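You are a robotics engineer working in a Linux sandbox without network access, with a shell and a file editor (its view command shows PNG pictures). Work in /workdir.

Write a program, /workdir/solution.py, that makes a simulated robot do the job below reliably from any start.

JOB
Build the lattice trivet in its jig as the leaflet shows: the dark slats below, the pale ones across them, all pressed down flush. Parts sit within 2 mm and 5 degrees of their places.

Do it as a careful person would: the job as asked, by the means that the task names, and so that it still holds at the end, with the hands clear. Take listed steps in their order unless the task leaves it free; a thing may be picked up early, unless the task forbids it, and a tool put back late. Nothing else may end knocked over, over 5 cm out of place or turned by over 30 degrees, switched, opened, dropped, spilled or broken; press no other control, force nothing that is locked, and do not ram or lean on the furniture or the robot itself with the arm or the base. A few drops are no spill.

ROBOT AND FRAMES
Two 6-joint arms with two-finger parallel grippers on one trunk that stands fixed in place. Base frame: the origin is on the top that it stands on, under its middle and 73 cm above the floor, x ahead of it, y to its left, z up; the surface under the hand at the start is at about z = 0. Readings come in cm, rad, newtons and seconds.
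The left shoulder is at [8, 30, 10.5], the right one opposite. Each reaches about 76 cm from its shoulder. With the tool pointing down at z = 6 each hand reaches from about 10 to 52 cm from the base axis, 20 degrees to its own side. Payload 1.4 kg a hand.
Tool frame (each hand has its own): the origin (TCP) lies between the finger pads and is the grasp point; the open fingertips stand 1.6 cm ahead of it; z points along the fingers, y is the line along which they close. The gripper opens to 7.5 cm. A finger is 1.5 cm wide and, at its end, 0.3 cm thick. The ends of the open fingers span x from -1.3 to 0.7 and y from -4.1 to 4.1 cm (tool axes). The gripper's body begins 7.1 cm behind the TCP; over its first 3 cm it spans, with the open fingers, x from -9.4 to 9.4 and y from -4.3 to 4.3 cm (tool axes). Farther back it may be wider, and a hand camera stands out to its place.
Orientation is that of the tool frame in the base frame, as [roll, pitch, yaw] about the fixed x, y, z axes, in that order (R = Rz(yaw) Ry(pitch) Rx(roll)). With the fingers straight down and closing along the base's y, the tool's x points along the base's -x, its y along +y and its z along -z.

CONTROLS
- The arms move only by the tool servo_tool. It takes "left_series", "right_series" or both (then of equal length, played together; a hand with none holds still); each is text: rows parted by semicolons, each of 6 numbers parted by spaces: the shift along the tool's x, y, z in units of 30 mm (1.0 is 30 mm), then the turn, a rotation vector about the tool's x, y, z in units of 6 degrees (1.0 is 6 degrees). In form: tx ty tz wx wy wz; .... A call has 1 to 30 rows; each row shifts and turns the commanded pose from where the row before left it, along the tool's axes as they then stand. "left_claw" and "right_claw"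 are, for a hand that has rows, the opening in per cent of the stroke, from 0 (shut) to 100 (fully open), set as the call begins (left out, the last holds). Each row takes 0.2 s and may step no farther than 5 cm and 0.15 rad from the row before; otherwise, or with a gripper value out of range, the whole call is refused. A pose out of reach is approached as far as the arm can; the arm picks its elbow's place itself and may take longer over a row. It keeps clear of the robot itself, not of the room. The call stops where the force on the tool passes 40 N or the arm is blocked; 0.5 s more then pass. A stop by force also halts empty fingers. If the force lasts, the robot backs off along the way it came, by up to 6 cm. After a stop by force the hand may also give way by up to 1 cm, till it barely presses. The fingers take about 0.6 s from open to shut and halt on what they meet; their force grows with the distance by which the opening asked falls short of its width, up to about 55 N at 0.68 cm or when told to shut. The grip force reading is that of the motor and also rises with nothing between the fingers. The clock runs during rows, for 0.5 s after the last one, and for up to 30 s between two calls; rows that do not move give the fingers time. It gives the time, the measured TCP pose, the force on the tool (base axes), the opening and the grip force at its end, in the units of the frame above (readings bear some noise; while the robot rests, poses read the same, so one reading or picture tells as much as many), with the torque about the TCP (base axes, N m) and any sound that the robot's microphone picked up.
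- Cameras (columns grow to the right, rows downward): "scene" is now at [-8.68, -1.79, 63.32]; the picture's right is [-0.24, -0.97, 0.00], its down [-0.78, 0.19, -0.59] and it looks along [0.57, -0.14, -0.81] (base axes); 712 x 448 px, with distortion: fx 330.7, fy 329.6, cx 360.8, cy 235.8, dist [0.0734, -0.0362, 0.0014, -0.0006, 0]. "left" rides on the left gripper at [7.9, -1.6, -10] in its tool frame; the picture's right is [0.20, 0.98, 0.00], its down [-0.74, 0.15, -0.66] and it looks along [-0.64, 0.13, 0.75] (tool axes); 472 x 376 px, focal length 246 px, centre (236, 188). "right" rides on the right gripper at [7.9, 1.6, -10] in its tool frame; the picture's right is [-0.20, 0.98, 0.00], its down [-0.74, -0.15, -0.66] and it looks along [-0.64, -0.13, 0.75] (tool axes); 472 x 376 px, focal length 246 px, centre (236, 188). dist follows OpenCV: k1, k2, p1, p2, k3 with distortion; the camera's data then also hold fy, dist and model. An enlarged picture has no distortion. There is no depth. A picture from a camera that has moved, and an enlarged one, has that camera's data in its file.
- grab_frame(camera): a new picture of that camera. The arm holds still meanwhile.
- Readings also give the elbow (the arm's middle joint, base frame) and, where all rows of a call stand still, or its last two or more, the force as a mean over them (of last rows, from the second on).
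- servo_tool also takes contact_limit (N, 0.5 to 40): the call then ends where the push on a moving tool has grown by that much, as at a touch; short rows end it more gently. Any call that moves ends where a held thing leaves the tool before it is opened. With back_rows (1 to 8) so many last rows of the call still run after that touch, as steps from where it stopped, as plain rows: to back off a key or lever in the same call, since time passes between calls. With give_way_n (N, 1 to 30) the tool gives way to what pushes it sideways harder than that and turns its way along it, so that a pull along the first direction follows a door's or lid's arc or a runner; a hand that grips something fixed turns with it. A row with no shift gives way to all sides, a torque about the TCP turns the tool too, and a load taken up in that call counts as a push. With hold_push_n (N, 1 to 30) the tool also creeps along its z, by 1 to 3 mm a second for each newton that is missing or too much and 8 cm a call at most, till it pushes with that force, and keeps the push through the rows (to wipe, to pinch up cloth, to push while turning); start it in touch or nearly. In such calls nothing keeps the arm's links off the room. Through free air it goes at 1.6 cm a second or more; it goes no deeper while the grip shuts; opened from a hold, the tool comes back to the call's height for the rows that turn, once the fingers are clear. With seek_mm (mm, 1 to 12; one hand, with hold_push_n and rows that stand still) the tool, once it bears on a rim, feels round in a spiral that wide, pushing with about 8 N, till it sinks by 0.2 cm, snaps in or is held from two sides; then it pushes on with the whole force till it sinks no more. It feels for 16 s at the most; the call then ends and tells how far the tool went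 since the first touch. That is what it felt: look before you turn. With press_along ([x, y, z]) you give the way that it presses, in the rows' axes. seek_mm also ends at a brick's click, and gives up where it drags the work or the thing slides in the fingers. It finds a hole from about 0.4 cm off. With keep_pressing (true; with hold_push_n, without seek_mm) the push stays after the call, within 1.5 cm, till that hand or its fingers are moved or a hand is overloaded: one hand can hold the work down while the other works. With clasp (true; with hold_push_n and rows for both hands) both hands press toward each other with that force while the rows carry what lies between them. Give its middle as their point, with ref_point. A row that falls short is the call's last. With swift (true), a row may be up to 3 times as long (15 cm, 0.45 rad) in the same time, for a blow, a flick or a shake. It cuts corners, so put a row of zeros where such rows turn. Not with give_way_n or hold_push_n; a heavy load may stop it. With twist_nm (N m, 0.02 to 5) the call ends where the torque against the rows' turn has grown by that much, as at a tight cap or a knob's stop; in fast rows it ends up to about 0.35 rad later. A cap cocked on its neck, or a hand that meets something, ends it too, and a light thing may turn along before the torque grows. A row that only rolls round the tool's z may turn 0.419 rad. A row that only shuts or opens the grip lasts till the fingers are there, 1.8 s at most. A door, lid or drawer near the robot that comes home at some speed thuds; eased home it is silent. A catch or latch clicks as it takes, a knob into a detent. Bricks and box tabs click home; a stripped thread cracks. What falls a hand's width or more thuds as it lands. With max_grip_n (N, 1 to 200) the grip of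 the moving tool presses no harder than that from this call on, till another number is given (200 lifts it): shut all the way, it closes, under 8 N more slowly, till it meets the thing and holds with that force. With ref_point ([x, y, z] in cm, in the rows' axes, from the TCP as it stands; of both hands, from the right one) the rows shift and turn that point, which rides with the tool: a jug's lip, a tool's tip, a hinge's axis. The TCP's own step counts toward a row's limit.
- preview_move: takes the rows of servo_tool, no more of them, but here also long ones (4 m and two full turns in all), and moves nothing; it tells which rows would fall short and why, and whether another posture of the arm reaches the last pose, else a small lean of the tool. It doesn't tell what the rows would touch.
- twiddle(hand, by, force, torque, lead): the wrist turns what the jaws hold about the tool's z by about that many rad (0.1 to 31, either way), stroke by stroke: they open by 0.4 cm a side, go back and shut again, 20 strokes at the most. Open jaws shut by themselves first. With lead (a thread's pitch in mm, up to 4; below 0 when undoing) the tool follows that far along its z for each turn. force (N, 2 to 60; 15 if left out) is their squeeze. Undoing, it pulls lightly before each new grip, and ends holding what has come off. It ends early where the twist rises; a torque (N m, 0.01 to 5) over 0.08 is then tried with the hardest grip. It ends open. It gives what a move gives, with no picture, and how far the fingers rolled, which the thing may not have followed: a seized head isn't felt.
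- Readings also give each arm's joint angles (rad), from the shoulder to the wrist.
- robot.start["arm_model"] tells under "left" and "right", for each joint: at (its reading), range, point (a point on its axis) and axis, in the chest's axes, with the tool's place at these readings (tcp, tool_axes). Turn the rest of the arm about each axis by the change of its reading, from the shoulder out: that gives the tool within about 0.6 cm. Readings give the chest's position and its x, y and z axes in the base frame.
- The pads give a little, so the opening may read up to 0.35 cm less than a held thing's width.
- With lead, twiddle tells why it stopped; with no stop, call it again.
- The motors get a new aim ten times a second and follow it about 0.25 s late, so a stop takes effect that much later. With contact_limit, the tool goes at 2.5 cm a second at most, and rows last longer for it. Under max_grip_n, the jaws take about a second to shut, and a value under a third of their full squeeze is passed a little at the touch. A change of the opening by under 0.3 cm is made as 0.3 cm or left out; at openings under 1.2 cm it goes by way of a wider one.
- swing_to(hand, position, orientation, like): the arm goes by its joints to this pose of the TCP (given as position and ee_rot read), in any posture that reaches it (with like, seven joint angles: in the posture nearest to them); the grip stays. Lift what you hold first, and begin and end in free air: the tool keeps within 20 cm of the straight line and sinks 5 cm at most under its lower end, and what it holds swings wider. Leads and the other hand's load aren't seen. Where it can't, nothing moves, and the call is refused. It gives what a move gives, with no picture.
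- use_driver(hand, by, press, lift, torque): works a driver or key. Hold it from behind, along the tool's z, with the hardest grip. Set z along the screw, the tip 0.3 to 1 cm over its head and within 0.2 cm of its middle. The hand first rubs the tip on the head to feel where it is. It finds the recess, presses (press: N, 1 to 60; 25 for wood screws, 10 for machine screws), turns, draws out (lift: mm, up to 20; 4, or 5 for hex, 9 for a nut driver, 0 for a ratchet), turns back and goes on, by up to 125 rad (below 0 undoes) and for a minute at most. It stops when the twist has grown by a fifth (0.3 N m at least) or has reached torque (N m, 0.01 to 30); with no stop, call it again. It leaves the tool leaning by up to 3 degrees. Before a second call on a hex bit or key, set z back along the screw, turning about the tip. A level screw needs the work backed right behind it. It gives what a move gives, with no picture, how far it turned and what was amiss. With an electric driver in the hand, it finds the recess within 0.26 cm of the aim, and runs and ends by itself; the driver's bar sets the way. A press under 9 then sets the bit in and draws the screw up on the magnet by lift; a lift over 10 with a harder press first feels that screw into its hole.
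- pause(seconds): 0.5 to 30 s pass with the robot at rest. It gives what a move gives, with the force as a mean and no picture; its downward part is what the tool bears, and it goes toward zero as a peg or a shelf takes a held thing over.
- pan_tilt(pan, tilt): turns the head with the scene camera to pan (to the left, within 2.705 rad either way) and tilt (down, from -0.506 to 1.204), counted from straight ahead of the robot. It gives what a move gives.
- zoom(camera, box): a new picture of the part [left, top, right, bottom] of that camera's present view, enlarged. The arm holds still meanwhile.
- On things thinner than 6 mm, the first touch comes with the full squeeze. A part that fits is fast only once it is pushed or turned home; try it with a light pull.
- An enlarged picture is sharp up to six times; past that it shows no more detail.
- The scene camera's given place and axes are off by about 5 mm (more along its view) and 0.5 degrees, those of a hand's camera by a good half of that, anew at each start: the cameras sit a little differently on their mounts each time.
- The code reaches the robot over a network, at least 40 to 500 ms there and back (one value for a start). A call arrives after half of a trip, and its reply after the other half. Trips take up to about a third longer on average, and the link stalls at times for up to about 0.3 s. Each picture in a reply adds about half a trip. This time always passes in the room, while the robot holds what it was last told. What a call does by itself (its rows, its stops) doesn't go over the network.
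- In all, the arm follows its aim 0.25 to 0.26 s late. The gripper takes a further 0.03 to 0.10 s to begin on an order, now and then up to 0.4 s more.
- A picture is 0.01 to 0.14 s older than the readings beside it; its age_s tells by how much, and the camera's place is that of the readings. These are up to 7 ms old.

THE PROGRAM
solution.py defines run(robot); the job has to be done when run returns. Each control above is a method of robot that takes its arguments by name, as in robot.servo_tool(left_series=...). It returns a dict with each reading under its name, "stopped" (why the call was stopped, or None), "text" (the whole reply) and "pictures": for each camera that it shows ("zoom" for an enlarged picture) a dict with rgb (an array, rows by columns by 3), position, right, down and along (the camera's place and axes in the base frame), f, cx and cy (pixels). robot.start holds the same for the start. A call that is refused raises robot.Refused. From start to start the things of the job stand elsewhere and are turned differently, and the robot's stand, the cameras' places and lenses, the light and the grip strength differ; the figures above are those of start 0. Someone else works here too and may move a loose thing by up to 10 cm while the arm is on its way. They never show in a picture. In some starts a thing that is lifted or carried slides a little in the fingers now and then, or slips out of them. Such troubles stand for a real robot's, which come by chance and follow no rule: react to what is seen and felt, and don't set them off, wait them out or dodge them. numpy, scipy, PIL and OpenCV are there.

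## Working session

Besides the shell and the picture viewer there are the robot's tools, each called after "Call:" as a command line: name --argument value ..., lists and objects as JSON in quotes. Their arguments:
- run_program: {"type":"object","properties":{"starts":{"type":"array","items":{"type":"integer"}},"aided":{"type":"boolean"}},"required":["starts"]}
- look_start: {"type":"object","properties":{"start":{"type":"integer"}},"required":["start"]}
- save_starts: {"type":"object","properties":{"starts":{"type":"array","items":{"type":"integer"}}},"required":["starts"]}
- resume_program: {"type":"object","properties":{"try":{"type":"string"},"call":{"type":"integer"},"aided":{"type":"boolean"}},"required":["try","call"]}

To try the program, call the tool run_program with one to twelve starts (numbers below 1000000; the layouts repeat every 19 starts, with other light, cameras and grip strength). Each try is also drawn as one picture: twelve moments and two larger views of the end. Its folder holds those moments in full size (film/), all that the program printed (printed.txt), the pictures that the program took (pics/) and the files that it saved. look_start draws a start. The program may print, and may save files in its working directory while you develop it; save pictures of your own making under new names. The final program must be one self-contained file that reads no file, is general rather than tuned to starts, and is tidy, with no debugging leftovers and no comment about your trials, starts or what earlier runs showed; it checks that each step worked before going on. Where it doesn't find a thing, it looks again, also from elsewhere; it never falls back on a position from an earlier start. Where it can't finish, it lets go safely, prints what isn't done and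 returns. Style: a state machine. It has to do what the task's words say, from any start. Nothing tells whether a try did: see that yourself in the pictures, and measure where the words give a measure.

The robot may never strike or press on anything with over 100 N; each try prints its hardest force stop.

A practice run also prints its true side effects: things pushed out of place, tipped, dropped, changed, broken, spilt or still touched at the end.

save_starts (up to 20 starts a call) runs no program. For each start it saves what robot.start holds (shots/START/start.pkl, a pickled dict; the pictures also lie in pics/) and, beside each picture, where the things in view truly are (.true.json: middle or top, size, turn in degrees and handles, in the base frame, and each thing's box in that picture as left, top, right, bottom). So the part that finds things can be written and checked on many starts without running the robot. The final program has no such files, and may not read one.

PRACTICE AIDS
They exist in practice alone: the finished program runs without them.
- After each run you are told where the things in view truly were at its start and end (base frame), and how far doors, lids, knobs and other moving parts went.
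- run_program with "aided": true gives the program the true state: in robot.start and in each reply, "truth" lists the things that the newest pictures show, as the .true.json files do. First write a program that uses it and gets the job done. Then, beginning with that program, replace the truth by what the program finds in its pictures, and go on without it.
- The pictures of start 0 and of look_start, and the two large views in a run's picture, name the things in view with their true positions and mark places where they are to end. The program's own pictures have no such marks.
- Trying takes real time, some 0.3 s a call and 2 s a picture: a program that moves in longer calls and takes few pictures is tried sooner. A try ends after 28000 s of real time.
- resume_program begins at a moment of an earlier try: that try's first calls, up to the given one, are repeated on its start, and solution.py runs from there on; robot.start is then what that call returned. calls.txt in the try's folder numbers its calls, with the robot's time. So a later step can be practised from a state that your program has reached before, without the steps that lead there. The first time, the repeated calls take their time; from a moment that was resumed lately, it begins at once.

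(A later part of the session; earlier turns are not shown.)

```bash
cd /workdir && cat src/40_arm.py src/50_plan.py
```

```text
# ------------------------------------------------------------------- the arms

LIMITS = np.array([[-2.58, -1.536, 0.035, -1.536, 0.035, -2.059], [3.02, 2.06, 3.05, 1.536, 3.107, 2.059]])
PARKED = np.array([-1.7, 0.15, 1.45, 1.4, np.pi / 2, 0])
DOWN = pose(R=np.diag([-1.0, 1, -1]))
OPEN, TIP = 7.5, 1.6
MOST_LEAD = 2 * DEG
STIFFNESS = np.array([8000, 8000, 8000, 1000, 1000, 1000])  # N cm per rad
UPPER_ARM, FOREARM, WRIST, HAND = 26.4, np.array([-6, 0, 24.5]), 7.4, np.array([4.4, 0, 16.62])

# Sections of a finger: z in the tool frame, its ends along x and its thickness.
FINGER = np.array([(1.6, -0.55, 0.62, 0.27), (1.1, -0.95, 0.64, 0.33), (0.6, -1.35, 0.65, 0.42), (0, -1.85, 0.65, 0.52),
                   (-1.15, -2.8, 0.66, 0.72), (-2.3, -3.9, 0.7, 1.2), (-4.6, -6.8, 1.0, 2.2), (-6.5, -9.4, 1.5, 2.9)])


def make_fingertips():
    """The outline of the open fingers as the hand camera sees it."""
    edges = []
    for side in (-1, 1):
        a, b, c, d, e, f = np.array([(0.55, 0, 1.6), (-0.53, 0, 1.62), (-2.57, 0, -0.93), (0.64, 0.27, 1.42),
                                     (0.66, 0.72, -1.15), (0.69, 2.15, -4.63)]) * [1, side, 1] + EY * side * OPEN / 2
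        edges += [(a, b, -side * EY, EZ, 0), (b, c, -side * EY, unit(EZ - EX), 0),
                  (d, e, EX, side * EY, 0), (e, f, EX, side * EY, 0)]
    return Shape('finger', edges, [[(-9, -4, -30), (0, 4, -20)]], spacing=0.15)


FINGERTIPS = make_fingertips()
FIXTURES = [Thing(Shape('robot', [], [[(-6, -6, 0), (6, 6, 60)], [(-3, 21, 0), (13, 39, 16)], [(-3, -39, 0), (13, -21, 16)],
                                      [(-3, 19, 0), (14, 41, 0.6)], [(-3, -41, 0), (14, -19, 0.6)]]), pose())]


def finger_points(gap, side):
    return np.array([(x, side * (gap / 2 + y), z) for z, low, high, thick in FINGER
                     for x in np.linspace(low, high, 2 + int(min(high - low, 4) / 0.9)) for y in (0, thick)])


def hand_points(gap):
    body = list(itertools.product(np.linspace(-9.4, 9.4, 7), (-4.3, 0, 4.3), (-7.1, -11.5)))
    return np.vstack([finger_points(gap, -1), finger_points(gap, 1), body])


def hand_shape(gap):
    fingers = [[(low, min(side * gap / 2, side * (gap / 2 + thick)), z), (high, max(side * gap / 2, side * (gap / 2 + thick)), front)]
               for front, (z, low, high, thick) in zip(FINGER[:, 0], FINGER[1:]) for side in (-1, 1)]
    return Shape('robot', [], fingers + [[(-9.4, -4.3, -11.5), (9.9, 4.3, -6.5)], [(-9, -4.3, -21), (0, 4.3, -11.5)]])


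def slat_points(kind):
    along = np.linspace(-kind.length / 2, kind.length / 2, int(kind.length) + 1)
    return np.array(list(itertools.product(along, (-THICK / 2, THICK / 2), (-HIGH / 2, HIGH / 2))))


def distance_from(things, points, radii=0.0):
    """How far the points (or balls) keep from the things and the table."""
    nearest = (points[:, 2] - radii).min()
    for thing in things:
        local, boxes = apply(inv(thing.pose), points), thing.shape.boxes
        rough = box_distance(local, np.array([[boxes[:, 0].min(0), boxes[:, 1].max(0)]])) - radii
        close = rough < min(nearest, 3)
        if close.any():
            nearest = min(nearest, (box_distance(local[close], boxes) - (radii + 0 * rough)[close]).min())
    return min(nearest, 3)


class Trouble(Exception):
    """A step did not work as planned."""


class Arm:
    """One arm: its readings, the model that turns them into true poses, and its moves."""

    ERROR_SPREAD = np.array([0.035] * 6 + [0.01] * 3 + [0.8, 0.8, 0.15, 0.002, 0.002] + [0.05] * 3 + [0.004] * 3)

    def __init__(self, robot, name):
        self.robot, self.name, self.side = robot, name, 1 if name == 'left' else -1
        along = unit(np.array([-0.643, 0.134 * self.side, 0.754]))
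        right = unit(np.cross(EZ, along)) * -1
        self.fingertip_mount = pose([7.89, -1.655 * self.side, -9.885], np.c_[right, np.cross(along, right), along])
        self.errors = np.zeros(len(self.ERROR_SPREAD))
        self.sightings, self.reference = [], None
        self.load = None
        self.take(robot.start)
        self.aim = self.joints

    # Kinematics as the motors see them.

    def links(self, q):
        """The elbow, the two wrist joints and the tool's pose."""
        R = rot('z', -self.side * q[0])
        elbow = [6, 30 * self.side, 10.5] + R @ (2 * EX + rot('y', q[1]) @ EZ * UPPER_ARM)
        pitch = elbow + R @ rot('y', q[1] + q[2]) @ FOREARM
        R = R @ rot('y', q[1] + q[2] + q[3])
        wrist = pitch + R @ EZ * WRIST
        R = R @ rot('x', self.side * (np.pi / 2 - q[4])) @ rot('z', -self.side * q[5])
        return elbow, pitch, wrist, pose(wrist + R @ HAND, R)

    def nominal(self, q):
        return self.links(q)[-1]

    def solve(self, T):
        w = T[:3, 3] - T[:3, :3] @ HAND - [6, 30 * self.side, 10.5]
        azimuth = np.arctan2(w[1], w[0])
        R = rot('z', -azimuth) @ T[:3, :3]
        pitch = np.arctan2(R[0, 2], R[2, 2]) % (2 * np.pi)
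        out, up = np.hypot(*w[:2]) - 2 - WRIST * np.sin(pitch), w[2] - WRIST * np.cos(pitch)
        forearm = np.linalg.norm(FOREARM)
        cosine = (out ** 2 + up ** 2 - UPPER_ARM ** 2 - forearm ** 2) / (2 * UPPER_ARM * forearm)
        bend = np.arccos(np.clip(cosine, -1, 1))
        shoulder = np.arctan2(out, up) - np.arctan2(forearm * np.sin(bend), UPPER_ARM + forearm * np.cos(bend))
        elbow = bend - np.arctan2(FOREARM[0], FOREARM[2])
        return np.array([-self.side * azimuth, shoulder, elbow, pitch - shoulder - elbow,
                         np.pi / 2 + self.side * np.arcsin(R[1, 2]), -self.side * np.arctan2(R[1, 0], R[1, 1])])

    # The true pose: joint offsets, sag, the base's place and the camera's mount are estimated.

    def bends(self, q, errors):
        fore = np.sin(q[1] + q[2] - 0.24)
        return errors[:6] + np.r_[0, errors[6:9] * [np.sin(q[1]) + 0.7 * fore, fore, np.sin(q[1:4].sum())], 0, 0]

    def tool_at(self, q, errors=None):
        errors = self.errors if errors is None else errors
        return from_vector(np.r_[errors[9:14], 0]) @ self.nominal(q + self.bends(q, errors))

    def mount(self, errors=None):
        return from_vector((self.errors if errors is None else errors)[14:]) @ self.fingertip_mount

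    def joints_for(self, T):
        q = self.solve(inv(from_vector(np.r_[self.errors[9:14], 0])) @ T)
        return q - self.bends(q - self.bends(q, self.errors), self.errors)

    def margin(self, q):
        """How far the posture keeps from the ends of the joints' travel and from a stretched elbow."""
        return min((q - LIMITS[0]).min(), (LIMITS[1] - q).min(), (q[2] - 0.5) / 3, (2.7 - q[2]) / 3)

    @property
    def tool(self):
        return self.tool_at(self.joints)

    @property
    def quarter(self):
        """The attitude that the slat in the hand has when the tool points down."""
        return quarter_turns(-self.load.pose[2, :3])

    def calibrate(self, camera):
        """Refits the model to all true camera poses seen so far, the present one included."""
        self.sightings.append((self.joints, camera))

        def misfit(errors):
            gaps = [to_vector(inv(self.tool_at(q, errors)) @ seen @ inv(self.mount(errors))) for q, seen in self.sightings]
            return np.r_[np.ravel(gaps / np.array([0.06, 0.06, 0.06, 0.003, 0.003, 0.005])), errors / self.ERROR_SPREAD]

        self.errors = least_squares(misfit, self.errors, x_scale=self.ERROR_SPREAD).x

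    # The hand camera.

    def look(self):
        """A picture from the hand camera, with the hand itself left out of all fits."""
        picture = self.robot.grab_frame(camera=self.name)['pictures'][self.name]
        if not self.sightings:
            view = View(picture, self.fingertip_mount)
            guesses = view.search(FINGERTIPS, [pose()], view.across_view(1.4, 0.08))
            fit = best_fit(view.refine(FINGERTIPS, T, [0.4] * 3 + [0.004] * 3, prior=pose()) for T in guesses)
            if fit.quality > 0.5:
                self.fingertip_mount = inv(fit.pose) @ self.fingertip_mount
        view = View(picture, self.tool @ self.mount())
        for side in (-1, 1):
            points = finger_points(self.gap, side)
            for part in (points[:, 2] > -1.2, points[:, 2] < -1.1):
                view.hide(apply(self.tool, points[part]))
        view.hidden[285:] = 1
        return view

    # Keeping clear.

    def clearance(self, q, things, gap, load=None):
        """How far the arm, with the fingers so far open and a slat in them, keeps from the things."""
        T = self.tool_at(q)
        elbow, pitch, wrist, _ = self.links(q)
        balls = np.vstack([np.linspace(elbow, pitch, 5), wrist, apply(T, [-4.4, 0, -13])])
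        points = hand_points(gap)
        if load:
            points = np.vstack([points, apply(load.pose, slat_points(load.shape))])
        things = things + FIXTURES
        return min(distance_from(things, apply(T, points)), distance_from(things, balls, 4.5))

    def as_things(self, q, gap):
        """The arm in this posture as something that the other arm has to keep clear of."""
        elbow, pitch, wrist, _ = self.links(q)
        balls = np.vstack([np.linspace(elbow, pitch, 5), wrist])
        return [Thing(hand_shape(gap), self.tool_at(q)), Thing(Shape('robot', [], [(b - 4, b + 4) for b in balls]), pose())]

    def raised(self, q, height):
        """The posture that much higher; the tool leans outward and draws back where the arm needs it."""
        T = pose(EZ * height) @ self.tool_at(q)
        out = rot('z', -self.side * q[0])
        lean = back = 0
        for _ in range(60):
            R = out @ rot('y', -lean) @ out.T @ T[:3, :3]
            higher = self.joints_for(pose(T[:3, 3] - back * out[:, 0], R))
            if higher[3] > LIMITS[1, 3] - 0.03:
                lean += 1.5 * DEG
            elif higher[2] < min(q[2], 0.6) - 0.05:
                back += 0.2
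            else:
                break
        return higher

    def between(self, a, b, pace=1.0):
        """Postures along the straight way through joint space, about a row apart."""
        d = to_vector(inv(self.nominal(a)) @ self.nominal(b))
        count = max(np.linalg.norm(d[:3]) / 2.8, np.linalg.norm(d[3:]) / 0.1, abs(b - a).max() / 0.08) / pace
        return list(np.linspace(a, b, int(count) + 2)[1:])

    def is_free(self, path, things, gap, need):
        return all(self.margin(q) > -0.015 and self.clearance(q, things, gap, self.load) > need for q in path)

    def exits(self, q, things, gap):
        """Free ways from a posture into the open: upward, or back along the tool, and on to the folded arm."""
        need = min(self.clearance(q, things, gap, self.load) - 0.3, 1.0)
        heights = np.arange(1.5, 17, 1.5)
        ways = [[q]]
        for chain in ((self.raised(q, h) for h in heights),
                      (self.joints_for(self.tool_at(q) @ pose(-EZ * h)) for h in heights)):
            chain = list(itertools.takewhile(lambda p: self.is_free([p], things, gap, need), chain))
            ways += [[q] + chain[:n] for n in sorted({2, 3, 5, 7, len(chain)}) if 0 < n <= len(chain)]
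        for way in ways[::-1]:
            fold = self.between(way[-1], np.r_[q[0], PARKED[1:5], q[5]])
            if self.is_free(fold, things, gap, need):
                return ways + [way + fold]
        return ways

    def route(self, goal, things, gap):
        """A free way to the goal: straight if it can be, else out, across and in."""
        pairs = list(itertools.product(self.exits(self.aim, things, gap), self.exits(goal, things, gap)))
        pairs.sort(key=lambda pair: len(pair[0]) + len(pair[1]))
        for need in (2.4, 1.0):
            for out, back in pairs:
                across = self.between(out[-1], back[-1])
                if self.is_free([out[-1]] + across[::-1], things, gap, need):
                    return out[1:] + across + back[-2::-1]
        raise Trouble('no free way for the %s arm' % self.name)

    # Moving.

    def take(self, reply):
        read = lambda key: reply['%s_%s' % (self.name, key)]
        self.joints = self.solve(pose(read('position'), Rotation.from_euler('xyz', read('ee_rot')).as_matrix()))
        self.gap, self.angles = read('finger_gap'), list(read('joint angles'))
        self.force = np.array(read('wrist_force'))  #D

    def send(self, path, gap=None, **options):
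        """One call that runs through the postures, one a row. Returns why it was stopped, if it was."""
        poses = [self.nominal(q) for q in [self.aim] + path]
        rows = [to_vector(inv(a) @ b) / np.repeat([3, 6 * DEG], 3) for a, b in zip(poses, poses[1:])]
        options[self.name + '_series'] = '; '.join(' '.join('%.5f' % v for v in row) for row in rows)
        if gap is not None:
            options[self.name + '_claw'] = float(np.clip(gap / OPEN * 100, 0, 100))
        reply = self.robot.servo_tool(**options)
        self.take(reply)
        stopped = reply['stopped'] or next((key for key in reply if 'out of reach' in key), None)
        self.aim = path[-1]
        if stopped:
            self.reset_aim()
        return stopped

    def reset_aim(self):
        """After a stop the commanded pose is not known: this commands the pose in which the arm stands."""
        self.aim, T = self.joints, self.nominal(self.joints)
        with contextlib.suppress(self.robot.Refused):
            self.take(self.robot.swing_to(hand=self.name, position=T[:3, 3].tolist(), like=self.angles,
                                          orientation=Rotation.from_matrix(T[:3, :3]).as_euler('xyz').tolist()))

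    def follow(self, path, gap=None, rest=1):
        """Runs through the postures and rests for some rows. Raises Trouble if the arm was stopped on the way."""
        steps = [self.aim]
        for q in path:
            steps += self.between(steps[-1], np.clip(q, LIMITS[0] + 0.004, LIMITS[1] - 0.004), pace=1.15)
        steps = steps[1:] + steps[-1:] * rest
        for first in range(0, len(steps), 30):
            stopped = self.send(steps[first:first + 30], gap)
            if stopped:
                raise Trouble('the %s arm was stopped (%s)' % (self.name, stopped))

    def set_gap(self, gap):
        self.follow([], gap, rest=4)

    def travel(self, goal, things, gap=None):
        self.follow(self.route(goal, things, max(self.gap, gap or 0)), gap, rest=2)

    def slide_to(self, T, gap=None, step=0.8):
        """Moves the tool along a straight line, keeping the lead that the command has over the readings."""
        lead = np.clip(self.aim - self.joints, -MOST_LEAD / 2, MOST_LEAD / 2)
        start = self.tool
        d = to_vector(inv(start) @ T)
        count = int(max(np.linalg.norm(d[:3]), np.linalg.norm(d[3:]) * 20) / step) + 1
        self.follow([self.joints_for(start @ from_vector(d * k / count)) + lead for k in range(1, count + 1)], gap, rest=2)

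    def settle(self, T, points, tolerance, rounds=4):
        """Corrects for friction till these points of the tool stand over their places at T; tells if they do."""
        goal = self.joints_for(T)
        for left in range(rounds, -1, -1):
            miss = apply(self.tool, points) - apply(T, points)
            if np.linalg.norm(miss * [1, 1, 0.25], axis=1).max() < tolerance:
                return True
            if left:
                self.follow([goal + np.clip(self.aim - self.joints, -MOST_LEAD, MOST_LEAD)])
        return False

    def lead_for(self, q, force):
        """By how much the command has to lead the soft joints, for the fingertips to push with this force."""
        tips = np.array([apply(self.nominal(q + step), EZ * TIP) for step in np.eye(7, 6, -1) * 1e-3])
        return (tips[1:] - tips[0]) / 1e-3 @ force / STIFFNESS

    def press(self, force):
        """Presses straight down where the hand stands; a command that merely lies deeper would also push sideways."""
        self.follow([self.joints + self.lead_for(self.joints, -EZ * force)], rest=2)
# ------------------------------------------------------------------ planning

Pick = namedtuple('Pick', 'cost arm slat grip opening')
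Drag = namedtuple('Drag', 'arm slat touch shift')
Handover = namedtuple('Handover', 'place grip')
LEANS = np.array([-20, -12, -5, 3, 10, 17, 24, 31]) * DEG
RELEASE, RECEIVE, STAND_OFF = 2.8, 3.6, 5.5


def quarter_turns(up):
    """By how many quarter turns a slat is rolled from the way it sits in the trivet, given 'up' in its axes."""
    return int(np.round(np.arctan2(up[1], up[2]) / (np.pi / 2))) % 4


def attitude(T):
    return quarter_turns(T[2, :3])


def width(quarter):
    return HIGH if quarter % 2 else THICK


def grip_pose(quarter, along, way, lean, depth):
    """The tool's pose in the slat's frame, for a grip from above on a slat in this attitude."""
    off_centre = depth * (np.tan(39 * DEG - lean) - np.tan(lean)) / 2
    tip = [along - way * off_centre, 0, width(quarter + 1) / 2 - depth + 0.55 * abs(np.sin(lean))]
    return turn('x', -quarter * np.pi / 2) @ pose(tip) @ turn('z', np.pi * (way < 0)) @ turn('y', -lean) @ DOWN @ pose(-EZ * TIP)


def grips(kind, quarter, depths=None):
    """Grips on the teeth of a slat, the best first, with their costs; the hand camera should see the slat's end."""
    depths = depths or ((0.9, 0.7) if quarter % 2 else (1.2, 1.0, 0.8))
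    found = []
    for along, way, lean, depth in itertools.product(kind.boxes[1:, :, 0].mean(1), (1, -1), LEANS, depths):
        in_view = kind.length / 2 + way * along
        cost = 0.12 * abs(along) + 1.5 * abs(lean) + 4 * max(lean - 0.2, 0) + 2 * (depths[0] - depth) + 2 * (in_view < 4)
        found.append((cost + 1.5 * (kind.look == 'pale' and in_view > 6.5), grip_pose(quarter, along, way, lean, depth)))
    return sorted(found, key=lambda f: f[0])


def stance_cost(arm, T, things, gap, least=0.15):
    """How awkward it is for the arm to come straight down to this pose; infinite if it cannot."""
    q = arm.joints_for(T)
    margin = arm.margin(q)
    if margin < 0.2 * least or arm.margin(arm.joints_for(pose(EZ * 3) @ T)) < 0.2 * least:
        return np.inf
    clear = arm.clearance(q, things, gap)
    if clear < least:
        return np.inf
    reach = np.hypot(T[0, 3] - 6, T[1, 3] - 30 * arm.side)
    return 10 * max(0.15 - margin, 0) + 4 * max(0.5 - clear, 0) + 0.6 * abs(q[4] - np.pi / 2) + 0.03 * reach


def pick_ups(arm, slat, things):
    """The ways in which the arm can take hold of the slat where it lies."""
    quarter = attitude(slat.pose)
    for cost, grip in grips(slat.shape, quarter):
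        for play in (1.5, 0.8):
            stance = stance_cost(arm, slat.pose @ grip, things, width(quarter) + play)
            if stance < np.inf:
                yield Pick(cost + stance + 1.5 - play, arm, slat, grip, width(quarter) + play)
                break


def best_seat(arm, grip, slots, jig, things, least=0.15):
    """The cost, slot and pose in the jig's frame with which the arm sets a slat best that it holds by this grip."""
    seats = [(stance_cost(arm, jig @ place @ grip, things, RELEASE, least), slot, place)
             for slot in slots for place in (slot.pose, slot.pose @ HALF_TURN)]
    return min(seats, key=lambda seat: seat[0], default=(np.inf, None, None))


def seating_grips(arm, slots, jig, things):
    """The grips with which the arm can set a slat into one of the slots, the best first."""
    costs = [(cost + best_seat(arm, grip, slots, jig, things)[0], grip) for cost, grip in grips(slots[0].kind, 0, (1.2,))]
    return sorted((c for c in costs if c[0] < np.inf), key=lambda c: c[0])


def cheapest(options, further_cost):
    """The option whose own cost (its first item) and further cost are least together, or None."""
    best, least = None, np.inf
    for option in sorted(options, key=lambda o: o[0]):
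        if option[0] >= least:
            break
        total = option[0] + further_cost(option)
        if total < least:
            best, least = option, total
    return best


def free_places(kind, quarter, things):
    """Poses in which a slat can be put down on level ground with room around it."""
    x, y = np.meshgrid(np.arange(-10, 70, 0.5), np.arange(-60, 60, 0.5), indexing='ij')
    ground = ground_under(np.c_[x.ravel(), y.ravel(), 0 * x.ravel()], things + FIXTURES).reshape(x.shape)
    footprint = grid(EX, kind.length / 2 + 1.5, EY, 2.6, 0.65)
    for cx, cy, yaw in itertools.product(range(15, 46, 3), range(-33, 34, 3), np.arange(0, 360, 20) * DEG):
        T = pose([cx, cy, 0], rot('z', yaw))
        i, j = ((apply(T, footprint)[:, :2] + [10, 60]) * 2).round().astype(int).T
        low, high = ground[i, j].min(), ground[i, j].max()
        if high - low < 0.1 and high < BOARD_TOP + 0.1:
            yield pose(EZ * (low + width(quarter + 1) / 2)) @ T @ turn('x', quarter * np.pi / 2)


def plan_lay(arm, things, next_grips=()):
    """Where the arm puts its slat down, so that one of the next grips (cost, arm, grip), if any, can take it up."""
    grip, quarter = inv(arm.load.pose), arm.quarter
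    places = [(stance_cost(arm, T @ grip, things, width(quarter) + 1.5, 0.1), T)
              for T in free_places(arm.load.shape, quarter, things)]

    def taking_up(place):
        return min((cost + stance_cost(taker, place[1] @ way @ other, things, RELEASE, 0.35)
                    for cost, taker, other in next_grips for way in (pose(), HALF_TURN)), default=0)

    best = cheapest(places, taking_up)


def plan_handover(giver, held, taker, options, things, random):
    """Where the giver holds out its slat (held is its pose in the hand), and by which of the grips it is taken."""
    grip, gap = inv(held.pose), width(quarter_turns(-held.pose[2, :3]))
    hand = Thing(hand_shape(gap + 1.6), grip)
    lift = pose(EZ * 50)
    options = [(cost, other) for cost, other in options if all(
        distance_from([Thing(a.shape, lift @ a.pose)], apply(lift @ T, hand_points(opening))) > 0.9
        for a, T, opening in ((hand, other, RECEIVE), (Thing(hand_shape(RECEIVE), other), grip, gap + 1.6)))][:12]

    def strain(arm, T):
        margin = min(arm.margin(arm.solve(T @ pose(-EZ * back))) for back in (0, STAND_OFF + 1))
        return 0.2 / margin + T[2, 2] if margin > 0.1 else np.inf

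    found = []
    for R in Rotation.random(1500, random_state=random).as_matrix():
        place = pose(random.uniform([20, -12, 11], [40, 12, 24]), R)
        own = strain(giver, place @ grip) + 0.1 * place[2, 3]
        if own < np.inf:
            found += [(own + cost + strain(taker, place @ other), place, other) for cost, other in options]
    for cost, place, other in sorted(found, key=lambda f: f[0])[:60]:
        q = giver.joints_for(place @ grip)
        if cost < np.inf and giver.clearance(q, things, OPEN, held) > 2.9 and all(
                taker.clearance(taker.joints_for(place @ other @ pose(-EZ * back)), things, opening) > 2.9
                and taker.clearance(taker.joints_for(place @ other @ pose(-EZ * back)), giver.as_things(q, gap), opening) > 0.8
                for back, opening in ((0, RECEIVE), (STAND_OFF, OPEN))):
            return Handover(place, other)
    return None


def plan_drag(arms, slat, things):
    """How shut fingertips, pressed on a slat, can draw it to where there is room to grip it."""
    quarter, points = attitude(slat.pose), slat_points(slat.shape)
    above = EZ * 0.3
    room = min(distance_from(things, apply(slat.pose, points) + above), 0.2) - 0.15
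    for length, angle in itertools.product((2, 3.5, 6, 9, 13), np.array([90, 270, 135, 225, 45, 315, 180, 0]) * DEG):
        shift = rot('z', heading(slat.pose) + angle) @ EX * length
        if any(distance_from(things, apply(slat.pose, points) + above + k * shift) < room for k in np.linspace(0, 1, 9)):
            continue
        moved = Thing(slat.shape, pose(shift) @ slat.pose)
        if not any(next(pick_ups(arm, moved, things), None) for arm in arms):
            continue
        touches = [(cost + max(stance_cost(arm, T @ grip, things, 0.2) for T in (slat.pose, moved.pose)), arm, grip)
                   for arm in arms for cost, grip in grips(slat.shape, quarter, (-0.01,))]
        best = cheapest(touches, lambda touch: 0)
        if best:
            return Drag(best[1], slat, best[2], shift)
    return None


def search_postures(arm, things):
    """Postures from which the hand camera looks over the table on its side."""
    for azimuth, out in itertools.product(np.arange(-60, 91, 30) * DEG, (20, 34)):
        R = rot('z', -arm.side * azimuth)
        q = arm.joints_for(pose([6, 30 * arm.side, 14] + out * R[:, 0], R @ rot('y', -10 * DEG)) @ DOWN)
        if arm.margin(q) > 0.02 and arm.clearance(q, things, OPEN) >= 3:
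            yield q


def calibration_postures(arm, jig, things, count=5):
    """Postures that look at the jig and differ from one another as much as they can."""
    out = jig[:2, 3] - [6, 30 * arm.side]
    postures = []
    for lean, tilt, spin, back in itertools.product((0, 15, 30, 40), (-20, 0, 20), (-90, -45, 0, 45, 90), (11, 14)):
        T = (pose(jig[:3, 3], rot('z', np.arctan2(out[1], out[0])) @ rot('y', -lean * DEG) @ rot('x', tilt * DEG))
             @ turn('z', spin * DEG) @ DOWN @ pose([-2, 0, -back]))
        q = arm.joints_for(T)
        if arm.margin(q) > 0.05 and apply(T, hand_points(OPEN))[:, 2].min() > 9 and arm.clearance(q, things, OPEN) >= 3:
            postures.append((q, T[2, 2] + abs(spin) / 200))
    if not postures:
        raise Trouble('the jig is out of reach of the %s arm' % arm.name)
    chosen = [min(postures, key=lambda p: p[1])[0]]
    while len(chosen) < count:
        chosen.append(max((q for q, _ in postures), key=lambda q: min(
            np.linalg.norm((q - c) * [2, 2, 1, 1, 1, 0.4]) for c in chosen)))
    return chosen[:1] + sorted(chosen[1:], key=lambda q: q[5])
```

```bash
cd /workdir && cat src/60_job.py src/90_rec.py
```

```text
# --------------------------------------------------------- the state machine

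PATIENCE, MOST_STEPS = 25, 400
DRAG_PUSH = 3
PATIENCE = 7  #D


class Job:
    """Each state is a method that does one step, checks it and returns the next state."""

    def __init__(self, robot):
        self.robot, self.head = robot, Head(robot)
        self.arms = [Arm(robot, 'left'), Arm(robot, 'right')]
        self.random = np.random.default_rng(0)
        self.jig, self.furniture, self.loose, self.seated = None, [], [], []
        self.arm = self.plan = None
        self.surveyed = False
        self.setbacks = self.failures = 0

    def run(self):
        state = self.unfold
        for _ in range(MOST_STEPS):
            if state is None or self.setbacks >= PATIENCE:
                break
            dbg(self, '>', state.__name__)  #D
            try:
                state = state()
            except (Trouble, self.robot.Refused) as trouble:
                self.note_setback(trouble)
                state = self.recover
        if state is not None:
            self.give_up()
        missing = [slot.kind.name for slot in SLOTS if slot not in self.seated]
        print('Not done, still to be set: ' + ', '.join(missing) if missing else 'The trivet is built.')

    def note_setback(self, what):
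        print('Setback: %s.' % what)
        dbg(self, 'TROUBLE', what)  #D
        self.setbacks += 1
        self.failures += 1

    # What is known.

    def things(self, but=None):
        return without(assembly(self.seated, self.jig) + self.furniture + self.loose, but)

    def next_slots(self):
        """The empty slots of the leaflet's earliest unfinished step."""
        empty = [slot for slot in SLOTS if slot not in self.seated]
        return [slot for slot in empty if slot.step == empty[0].step]

    def unseen(self):
        """The kinds of the slats that are neither seated, nor in a hand, nor known to lie somewhere."""
        kinds = [slot.kind for slot in SLOTS if slot not in self.seated]
        for slat in self.loose + [arm.load for arm in self.arms if arm.load]:
            if slat.shape in kinds:
                kinds.remove(slat.shape)
        return kinds

    def is_astray(self, slat):
        """Whether a slat lies on the jig or on another slat."""
        below = [Thing(JIG, self.jig)] + [s for s in without(self.loose, slat) if s.pose[2, 3] < slat.pose[2, 3] - 0.3]
        line = apply(slat.pose, np.linspace(-0.48, 0.48, 40)[:, None] * slat.shape.length * EX)
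        return (ground_under(line, below) > 0).any()

    def other(self, arm):
        return without(self.arms, arm)[0]

    def jitter(self):
        """A random cost that grows with each failure in a row, so that another way gets its turn."""
        return self.random.uniform(0, min(self.failures, 4) * 0.7)

    # Small steps shared by the states.

    def park(self, arm):
        if abs(arm.aim - PARKED).max() > 0.1:
            other = self.other(arm)
            things = (self.things() if self.jig is not None else []) + other.as_things(other.joints, other.gap)
            if other.load:
                things.append(Thing(other.load.shape, other.tool @ other.load.pose))
            arm.travel(PARKED, things)

    def take_turn(self, arm):
        self.park(self.other(arm))
        self.arm, self.surveyed = arm, False
        return arm

    def grasp(self, arm, slat):
        """Shuts the fingers on a slat that lies between them."""
        held = inv(arm.tool) @ slat.pose
        quarter = quarter_turns(-held[2, :3])
        arm.set_gap(0)
        dbg(self, 'gap', arm.gap, 'held', held[:3, 3])  #D
        if not -0.4 < arm.gap - width(quarter) < 0.15:
            raise Trouble('the fingers did not close on the %s as they should' % slat.shape.name)
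        along = unit(held[:3, 0] * [1, 0, 1])
        across = EY * np.sign(held[1, 1 + quarter % 2])
        R = np.c_[along, np.cross(across, along), across] if quarter % 2 else np.c_[along, across, np.cross(along, across)]
        arm.load = Thing(slat.shape, pose(held[:3, 3] * [1, 0, 1], R))

    def regard_load(self, arm):
        """Looks how the slat sits in the hand; returns the view and the slat's pose."""
        view, kind = arm.look(), arm.load.shape
        fit = fit_held(view, Thing(kind, arm.tool @ arm.load.pose), arm.tool)
        dbg(self, 'held q %.2f/%d' % (fit.quality, fit.count), vd(arm.tool @ arm.load.pose, fit.pose), view=view, things=[Thing(kind, fit.pose)])  #D
        if fit.quality < GOOD_HELD:
            raise Trouble('the %s is not seen in the %s hand' % (kind.name, arm.name))
        arm.load = Thing(kind, inv(arm.tool) @ fit.pose)
        return view, Thing(kind, fit.pose)

    def regard_jig(self, view, guess, slat, reach):
        """The jig's pose as this hand's camera sees it."""
        fit = fit_jig(view, guess, reach, seated=self.seated, others=[slat] + self.loose,
                      spread=(0.5, 0.5, 0.3, 0.01, 0.01, 0.03), keep=1)
        dbg(self, 'jig q %.2f/%d' % (fit.quality, fit.count), fit.pose is not None and vd(self.jig, fit.pose), view=view, things=fit.pose is not None and assembly(self.seated, fit.pose) + [slat])  #D
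        if fit.quality < GOOD_JIG:
            raise Trouble('the jig is not where it was')
        return fit.pose

    def let_go(self, arm, gap):
        """Opens the fingers without pressing, and lifts the hand off."""
        arm.follow([arm.joints], gap, rest=3)
        arm.load = None
        arm.slide_to(pose(EZ * 2.5) @ arm.tool)

    # The states.

    def unfold(self):
        for arm in self.arms:
            arm.follow([arm.raised(arm.aim, 5), PARKED])
        return self.survey

    def survey(self):
        """With both arms out of the way, finds everything anew with the head camera."""
        for arm in self.arms:
            self.park(arm)
        for pan in np.roll(Head.PANS, -(self.failures // 3)):
            view = self.head.look(float(pan))
            fit = find_jig(view, self.seated, self.jig)
            if fit.quality > GOOD_JIG:
                break
        else:
            raise Trouble('the jig is not to be seen')
        dbg(self, 'survey jig q %.2f' % fit.quality, self.jig is not None and vd(self.jig, fit.pose))  #D
        self.jig = self.head.level(view, fit.pose, self.jig)
        self.furniture, self.loose = find_boards(view, self.jig) + find_leaflet(view, self.jig), []
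        self.inspect(view)
        self.loose += find_slats(view, self.unseen(), jig_colour(view, self.jig), self.things())
        dbg(self, 'survey', len(self.furniture), len(self.seated), [(s.shape.name, s.pose[:3, 3], attitude(s.pose)) for s in self.loose], view=view, things=self.things())  #D
        self.surveyed = True
        return self.calibrate

    def inspect(self, view):
        """Checks the slots of the upper layer; slats that do not sit flush in them count as loose."""
        upper = [slot for slot in self.seated if slot.kind.look == self.seated[-1].kind.look]
        for slot in upper + self.next_slots():
            was_seated, self.seated = slot in self.seated, without(self.seated, slot)
            fit = fit_slot(view, slot, self.jig, assembly(self.seated, self.jig))
            dbg(self, 'inspect', SLOTS.index(slot), was_seated, 'q %.2f' % fit.quality, fit.pose is not None and end_offsets(slot.kind, fit.pose, self.jig @ slot.pose).ravel())  #D
            if fit.quality > GOOD_SLAT and has_slat_colour(view, slot.kind, fit.pose, jig_colour(view, self.jig)):
                if is_seated(fit, slot, self.jig):
                    self.seated = sorted(self.seated + [slot], key=SLOTS.index)
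                elif slot.kind in self.unseen():
                    self.loose.append(Thing(slot.kind, fit.pose))
            if was_seated and slot not in self.seated:
                self.note_setback('a %s does not sit in its place' % slot.kind.name)

    def calibrate(self):
        """Each hand looks at the jig from several sides, to learn where its readings put it wrong."""
        for arm in self.arms:
            if len(arm.sightings) >= 4:
                continue
            for q in calibration_postures(self.take_turn(arm), self.jig, self.things()):
                arm.travel(q, self.things(), OPEN)
                view = arm.look()
                reach, turns = (2.5, (-2, 0, 2)) if arm.sightings else (5, (-6, -3, 0, 3, 6))
                fit = fit_jig(view, self.jig, reach, np.array(turns) * DEG, others=self.loose)
                dbg(self, 'calib q %.2f' % fit.quality, fit.pose is not None and vd(view.camera, self.jig @ inv(fit.pose) @ view.camera))  #D
                if fit.quality > GOOD_JIG:
                    arm.reference = jig_colour(view, fit.pose)
                    arm.calibrate(self.jig @ inv(fit.pose) @ view.camera)
            if len(arm.sightings) < 4:
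                arm.sightings.clear()
                raise Trouble('the %s hand does not see the jig' % arm.name)
        return self.choose

    def choose(self):
        """Decides which slat is taken next, by which hand and how."""
        for arm in self.arms:
            if arm.load:
                self.take_turn(arm)
                return self.deliver
        slots = self.next_slots()
        if not self.surveyed and (not slots or slots[0].step == 3):
            return self.survey
        if not slots:
            return None
        astray = sorted(filter(self.is_astray, self.loose), key=lambda slat: slat.pose[2, 3])
        slats = astray[-1:] or [slat for slat in self.loose if slat.shape is slots[0].kind]
        if not slats:
            return self.search if self.surveyed else self.survey
        picks = [pick._replace(cost=pick.cost + self.jitter())
                 for slat in slats for arm in self.arms for pick in pick_ups(arm, slat, self.things(slat))]
        upright = [pick for pick in picks if attitude(pick.slat.pose) == 0]
        fixed = assembly(self.seated, self.jig) + self.furniture
        self.plan = (cheapest(upright, lambda pick: best_seat(
            pick.arm, pick.grip, [s for s in slots if s.kind is pick.slat.shape], self.jig, fixed)[0])
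            or cheapest(upright, lambda pick: 0) or self.pick_for_handover(picks) or cheapest(picks, lambda pick: 0))
        if self.plan:
            dbg(self, 'plan', self.plan.arm.name, self.plan.slat.shape.name, 'att', attitude(self.plan.slat.pose), 'cost %.1f' % self.plan.cost, 'grip', self.plan.grip[:3, 3], self.plan.grip[:3, 2], self.plan.opening)  #D
            return self.pick
        for slat in slats:
            self.plan = plan_drag(self.arms, slat, self.things(slat))
            if self.plan:
                return self.drag
        raise Trouble('no hand can get at the %s' % slats[0].shape.name)

    def receiving_grips(self, taker, kind):
        slots = [slot for slot in self.next_slots() if slot.kind is kind]
        direct = slots and seating_grips(taker, slots, self.jig, assembly(self.seated, self.jig) + self.furniture)
        return direct + [(cost + 6, grip) for cost, grip in grips(kind, 0, (1.2,))]

    def pick_for_handover(self, picks):
        """The best of the picks that leaves the other hand room to take the slat over."""
        options = {}
        for pick in sorted(picks, key=lambda p: p.cost + 0.5 * abs(abs(p.grip[0, 3]) - 5))[:30]:
            taker, kind = self.other(pick.arm), pick.slat.shape
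            if taker not in options:
                options[taker] = self.receiving_grips(taker, kind)
            if plan_handover(pick.arm, Thing(kind, inv(pick.grip)), taker, options[taker], self.things(), self.random):
                return pick
        return None

    def search(self):
        """Looks with the hand cameras for a slat that the head camera does not show."""
        kind = self.next_slots()[0].kind
        for arm in self.arms:
            for q in search_postures(self.take_turn(arm), self.things()):
                arm.travel(q, self.things(), OPEN)
                self.loose += find_slats(arm.look(), self.unseen(), arm.reference, self.things())
                if any(slat.shape is kind for slat in self.loose):
                    return self.choose
        self.setbacks += 5
        raise Trouble('a %s is nowhere to be seen' % kind.name)

    def regard_lying(self, arm, slat, expected, tolerance):
        """The pose of a lying slat as this hand's camera sees it."""
        view = arm.look()
        fit = fit_lying(view, Thing(slat.shape, expected), self.things(slat))
        dbg(self, 'lying q %.2f/%d' % (fit.quality, fit.count), fit.pose is not None and vd(expected, fit.pose), view=view, things=[Thing(slat.shape, fit.pose)])  #D
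        if fit.quality < GOOD_HELD or abs(end_offsets(slat.shape, fit.pose, expected)).max() > tolerance:
            raise Trouble('the %s is not where it was' % slat.shape.name)
        return fit.pose

    def reach_for(self, arm, slat, grip, opening, height):
        """Brings the hand to this height over its grip on a lying slat, and returns the slat's pose."""
        self.take_turn(arm).travel(arm.raised(arm.joints_for(slat.pose @ grip), STAND_OFF), self.things(), OPEN)
        seen = self.regard_lying(arm, slat, slat.pose, 1.5)
        above = pose(EZ * height) @ seen @ grip
        arm.slide_to(above, opening)
        arm.settle(above, [EZ * TIP], 0.12)
        self.regard_lying(arm, slat, seen, 0.7)
        return seen

    def pick(self):
        _, arm, slat, grip, opening = self.plan
        seen = self.reach_for(arm, slat, grip, opening, 1.8)
        goal = seen @ grip
        arm.slide_to(goal)
        if abs(arm.tool[2, 3] - goal[2, 3]) > 0.15:
            arm.settle(goal, [EZ * TIP], 0.04, rounds=1)
        dbg(self, 'at grasp', arm.tool[:3, 3] - goal[:3, 3], vd(goal, arm.tool))  #D
        if arm.tool[2, 3] > goal[2, 3] + 0.4:
            raise Trouble('the fingers did not get down beside the %s' % slat.shape.name)
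        self.grasp(arm, Thing(slat.shape, seen))
        self.loose = without(self.loose, slat)
        arm.slide_to(pose(EZ * 3) @ goal)
        self.regard_load(arm)
        return self.deliver

    def deliver(self):
        """Decides what becomes of the slat in the hand."""
        arm = self.arm
        slots = [slot for slot in self.next_slots() if slot.kind is arm.load.shape]
        if not slots or any(map(self.is_astray, self.loose)):
            return self.lay_down
        if arm.quarter:
            return self.hand_over
        cost, *self.plan = best_seat(arm, inv(arm.load.pose), slots, self.jig, self.things(), least=0.05)
        return self.seat if cost < np.inf else self.lay_down

    def hand_over(self):
        """Turns a slat upright by passing it to the other hand, which takes it from its upper side."""
        giver, taker, things = self.arm, self.other(self.arm), self.things()
        kind = giver.load.shape
        plan = plan_handover(giver, giver.load, taker, self.receiving_grips(taker, kind), things, self.random)
        if not plan:
            self.note_setback('the %s cannot be handed over' % kind.name)
            return self.lay_down
        giver.travel(giver.joints_for(plan.place @ inv(giver.load.pose)), things)
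        before = giver.load.pose
        _, slat = self.regard_load(giver)
        if abs(to_vector(inv(giver.load.pose) @ before) * [1, 1, 1, 5, 5, 5]).max() > 0.7:
            return self.hand_over
        in_the_way = giver.as_things(giver.joints, giver.gap)
        taker.travel(taker.joints_for(slat.pose @ plan.grip @ pose(-EZ * STAND_OFF)), things + in_the_way + [slat], OPEN)
        view = taker.look()
        guesses = view.search(kind, [slat.pose], view.across_view(1.8, 0.15), in_the_way)
        fit = best_fit(view.refine(kind, T, [0.6, 0.6, 0.4, 0.02, 0.02, 0.03], in_the_way) for T in guesses)
        dbg(self, 'offered q %.2f/%d' % (fit.quality, fit.count), fit.pose is not None and vd(slat.pose, fit.pose), view=view, things=[Thing(kind, fit.pose), Thing(kind, slat.pose)][:1] + in_the_way)  #D
        if fit.quality < GOOD_HELD:
            raise Trouble('the %s hand does not see the %s held out to it' % (taker.name, kind.name))
        goal = fit.pose @ plan.grip
        taker.slide_to(goal @ pose(-EZ * 2), RECEIVE)
        taker.slide_to(goal)
        taker.settle(goal, [EZ * TIP], 0.1, rounds=2)
        dbg(self, 'at take', vd(goal, taker.tool))  #D
        self.grasp(taker, Thing(kind, fit.pose))
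        gap, giver.load, self.arm = giver.gap + 1.6, None, taker
        giver.set_gap(gap)
        giver.slide_to(giver.tool @ pose(-EZ * STAND_OFF))
        self.park(giver)
        self.regard_load(taker)
        return self.deliver

    def seat(self):
        """Lines the slat up over its slot by the hand camera and presses it down; tries again if it sticks."""
        arm, (slot, place) = self.arm, self.plan
        halts = [HIGH + 0.4] * (slot.kind.look == 'pale') + [slot.catch + 0.35]
        ends = np.outer([-0.5, 0.5], EX * slot.kind.length)

        def tool_for(height, aside=(0, 0)):
            return jig @ place @ pose([*aside, height]) @ inv(arm.load.pose)

        def line_up(T, tolerance, rounds):
            return arm.settle(T, apply(arm.load.pose, ends), tolerance, rounds)

        def look(reach):
            view, slat = self.regard_load(arm)
            seen = self.regard_jig(view, jig, slat, reach)
            dbg(self, '   ERR', end_offsets(slot.kind, slat.pose, seen @ place).ravel(), 'lead', (arm.aim - arm.joints) / DEG, 'F', arm.force)  #D
            return seen, end_offsets(slot.kind, slat.pose, seen @ place)

        jig = self.jig
        arm.travel(arm.raised(arm.joints_for(tool_for(halts[0])), 4.5 - halts[0]), self.things())
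        jig, _ = look(2.5)
        for attempt, along in enumerate((0, 0, 0.2, -0.2, 0, 0.35, -0.35)):
            if stance_cost(arm, self.jig @ place @ inv(arm.load.pose), self.things(), THICK, least=0.02) == np.inf:
                break
            arm.slide_to(tool_for(halts[0]))
            line_up(tool_for(halts[0]), 0.15, 1)
            jig, _ = look(0.8)
            aside = along, self.random.normal(0, 0.05) * (attempt > 1)
            if all(line_up(tool_for(height, aside), 0.07, 8) or line_up(tool_for(height, aside), 0.12, 3) for height in halts):
                dbg(self, '   settled', end_offsets(slot.kind, arm.tool @ arm.load.pose, jig @ place).ravel())  #D
                arm.slide_to(tool_for(slot.catch - 0.55, aside), step=0.2)
                dbg(self, '   plunged', end_offsets(slot.kind, arm.tool @ arm.load.pose, jig @ place).ravel(), arm.force)  #D
                for force in (4, 9):
                    arm.press(force)
                    dbg(self, '   pressed', end_offsets(slot.kind, arm.tool @ arm.load.pose, jig @ place).ravel(), arm.force)  #D
                jig, offsets = look(0.8)
                arm.follow([arm.joints])
                if offsets[:, 2].mean() < slot.catch - 0.25 and abs(offsets[:, :2]).max() < 0.5:
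                    self.let_go(arm, RELEASE)
                    self.plan = slot, jig
                    return self.verify
            arm.slide_to(pose(EZ * (tool_for(halts[0] + 1)[2, 3] - arm.tool[2, 3])) @ arm.tool)
        self.note_setback('the %s does not go into its slot' % slot.kind.name)
        return self.lay_down

    def verify(self):
        """Looks whether the slat stayed in its place when the hand let go."""
        arm, (slot, jig) = self.arm, self.plan
        arm.follow([arm.raised(arm.aim, 3)], OPEN, rest=3)
        view = arm.look()
        jig = self.regard_jig(view, jig, Thing(slot.kind, jig @ slot.pose), 0.8)
        fit = fit_slot(view, slot, jig, assembly(self.seated, jig))
        dbg(self, 'verify', SLOTS.index(slot), 'q %.2f' % fit.quality, fit.pose is not None and end_offsets(slot.kind, fit.pose, jig @ slot.pose).ravel(), view=view, things=[Thing(slot.kind, fit.pose)])  #D
        if fit.quality < GOOD_SLAT:
            raise Trouble('the %s is not seen in its slot' % slot.kind.name)
        if is_seated(fit, slot, jig):
            self.seated.append(slot)
            self.failures = 0
        else:
            self.note_setback('the %s does not sit flush' % slot.kind.name)
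            self.loose.append(Thing(slot.kind, self.jig @ inv(jig) @ fit.pose))
        return self.choose

    def lay_down(self):
        """Puts the slat on free ground, where a hand that can seat it can take it up."""
        arm, things = self.arm, self.things()
        kind, quarter = arm.load.shape, arm.quarter
        slots = [slot for slot in self.next_slots() if slot.kind is kind]
        next_grips = [(cost + self.jitter(), taker, grip) for taker in self.arms if slots and not quarter
                      for cost, grip in seating_grips(taker, slots, self.jig, things)[:10]]
        place = plan_lay(arm, things, next_grips)
        if place is None:
            place = plan_lay(arm, things)
        if place is None:
            raise Trouble('there is no room to put the %s down' % kind.name)
        dbg(self, 'lay at', place[:3, 3], heading(place) / DEG)  #D
        arm.travel(arm.raised(arm.joints_for(place @ inv(arm.load.pose)), 3), things)
        self.regard_load(arm)
        arm.slide_to(pose(-EZ * 0.4) @ place @ inv(arm.load.pose), step=0.5)
        self.let_go(arm, width(quarter) + 1.5)
        self.loose.append(Thing(kind, place))
        return self.choose

    def drag(self):
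        """Draws a slat that lies too close to something into the open, with the fingertips on its top."""
        arm, slat, touch, shift = self.plan
        dbg(self, 'drag', arm.name, shift, touch[:3, 3])  #D
        goal = self.reach_for(arm, slat, touch, 0, 0.8) @ touch
        arm.slide_to(pose(-EZ * 0.2) @ goal, step=0.4)
        arm.press(DRAG_PUSH)
        dbg(self, 'pressed', arm.tool[:3, 3] - goal[:3, 3], arm.force)  #D
        start, way, length = arm.tool, unit(shift), np.linalg.norm(shift)

        def pushing(distance):
            q = arm.joints_for(pose(way * distance) @ start)
            return q + arm.lead_for(q, -EZ * DRAG_PUSH)

        ahead = 0
        for _ in range(3):
            missing = length - (arm.tool[:3, 3] - start[:3, 3]) @ way
            if missing > 0.3:
                arm.follow([pushing(d) for d in np.linspace(ahead, ahead + missing, int(missing / 0.3) + 1)], rest=2)
                ahead += missing
            dbg(self, 'dragged', arm.tool[:3, 3] - goal[:3, 3], arm.force)  #D
        arm.follow([arm.joints])
        arm.slide_to(pose(EZ * 3) @ arm.tool)
        self.loose = without(self.loose, slat) + [Thing(slat.shape, pose(shift) @ slat.pose)]
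        self.setbacks += 1
        return self.survey

    def recover(self):
        """Feels what the hands still hold and draws them back from where they stand."""
        reply = self.robot.pause(seconds=1)
        for arm in self.arms:
            arm.take(reply)
            if arm.load and not -0.4 < arm.gap - width(arm.quarter) < 0.15:
                arm.load = None
        for arm in sorted(self.arms, key=lambda a: bool(a.load)):
            if abs(arm.aim - PARKED).max() > 0.1:
                if not arm.load:
                    arm.follow([arm.joints], min(arm.gap + 1.2, OPEN), rest=3)
                    arm.follow([arm.joints_for(arm.tool @ pose(-EZ * back)) for back in (1, 2, 3)])
                elif arm.tool[2, 3] < 10:
                    arm.follow([arm.raised(arm.joints, height) for height in (1, 2, 3)])
        return self.survey

    def give_up(self):
        """Puts down what the hands hold and moves them clear, as far as that can be done."""
        with contextlib.suppress(Trouble, self.robot.Refused):
            self.recover()
        for arm in sorted(self.arms, key=lambda a: bool(a.load)):
            with contextlib.suppress(Trouble, self.robot.Refused):
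                if arm.load:
                    self.take_turn(arm)
                    self.lay_down()
                self.park(arm)


def run(robot):
    robot = Rec(robot)  #D
    try:  #D
        Job(robot).run()  #D
    finally:  #D
        robot.save()  #D
    return  #D
    Job(robot).run()

import pickle, time
np.set_printoptions(precision=2,suppress=True,linewidth=250)
class Rec:
    def __init__(s,robot): s.r=robot;s.log=[('start',{},robot.start)];s.Refused=robot.Refused;s.start=robot.start;s.n=0;s.notes=[];s.out=open('debug.txt','w');s.t0=time.time()
    def __getattr__(s,n):
        def f(**k):
            r=getattr(s.r,n)(**k); s.n+=1; s.log.append((n,k,r))
            if r.get('stopped') or any('reach' in x or 'sound' in x or 'hear' in x for x in r): print(s.n,'REPLY',[l for l in r['text'].split('\n') if not l.startswith(('left_','right_','chest','head'))],file=s.out)
            return r
        return f
    def save(s): pickle.dump(s.log,open('log.pkl','wb'));pickle.dump(s.notes,open('notes.pkl','wb'));s.out.close()
def vd(A,B):
    d=to_vector(inv(A)@B); d[3:]/=DEG; return d
NAMES={JIG:'JIG',BOARD:'BOARD',LEAFLET:'LEAFLET',LONG_DARK:'LONG_DARK',SHORT_DARK:'SHORT_DARK',LONG_PALE:'LONG_PALE',SHORT_PALE:'SHORT_PALE'}
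def dbg(job,*a,view=None,things=None):
    R=job.robot
    if a[0]=='>': a=a+('t %.0f cpu %.0f'%(time.time()-R.t0,time.process_time()),)
    print(R.n,*[str(x).replace('array','') for x in a],file=R.out,flush=True)
    if view is not None:
        things=[t for t in things or [] if t.pose is not None]
        R.notes.append(dict(n=R.n,tag=a[0],camera=view.camera,hidden=np.packbits(view.hidden),things=[(NAMES.get(t.shape),t.pose) for t in things],jig=job.jig,seated=[SLOTS.index(s) for s in job.seated],
            loose=[(NAMES[t.shape],t.pose) for t in job.loose],furniture=[(NAMES[t.shape],t.pose) for t in job.furniture],tools=[x.tool for x in job.arms],loads=[x.load and x.load.pose for x in job.arms]))
```

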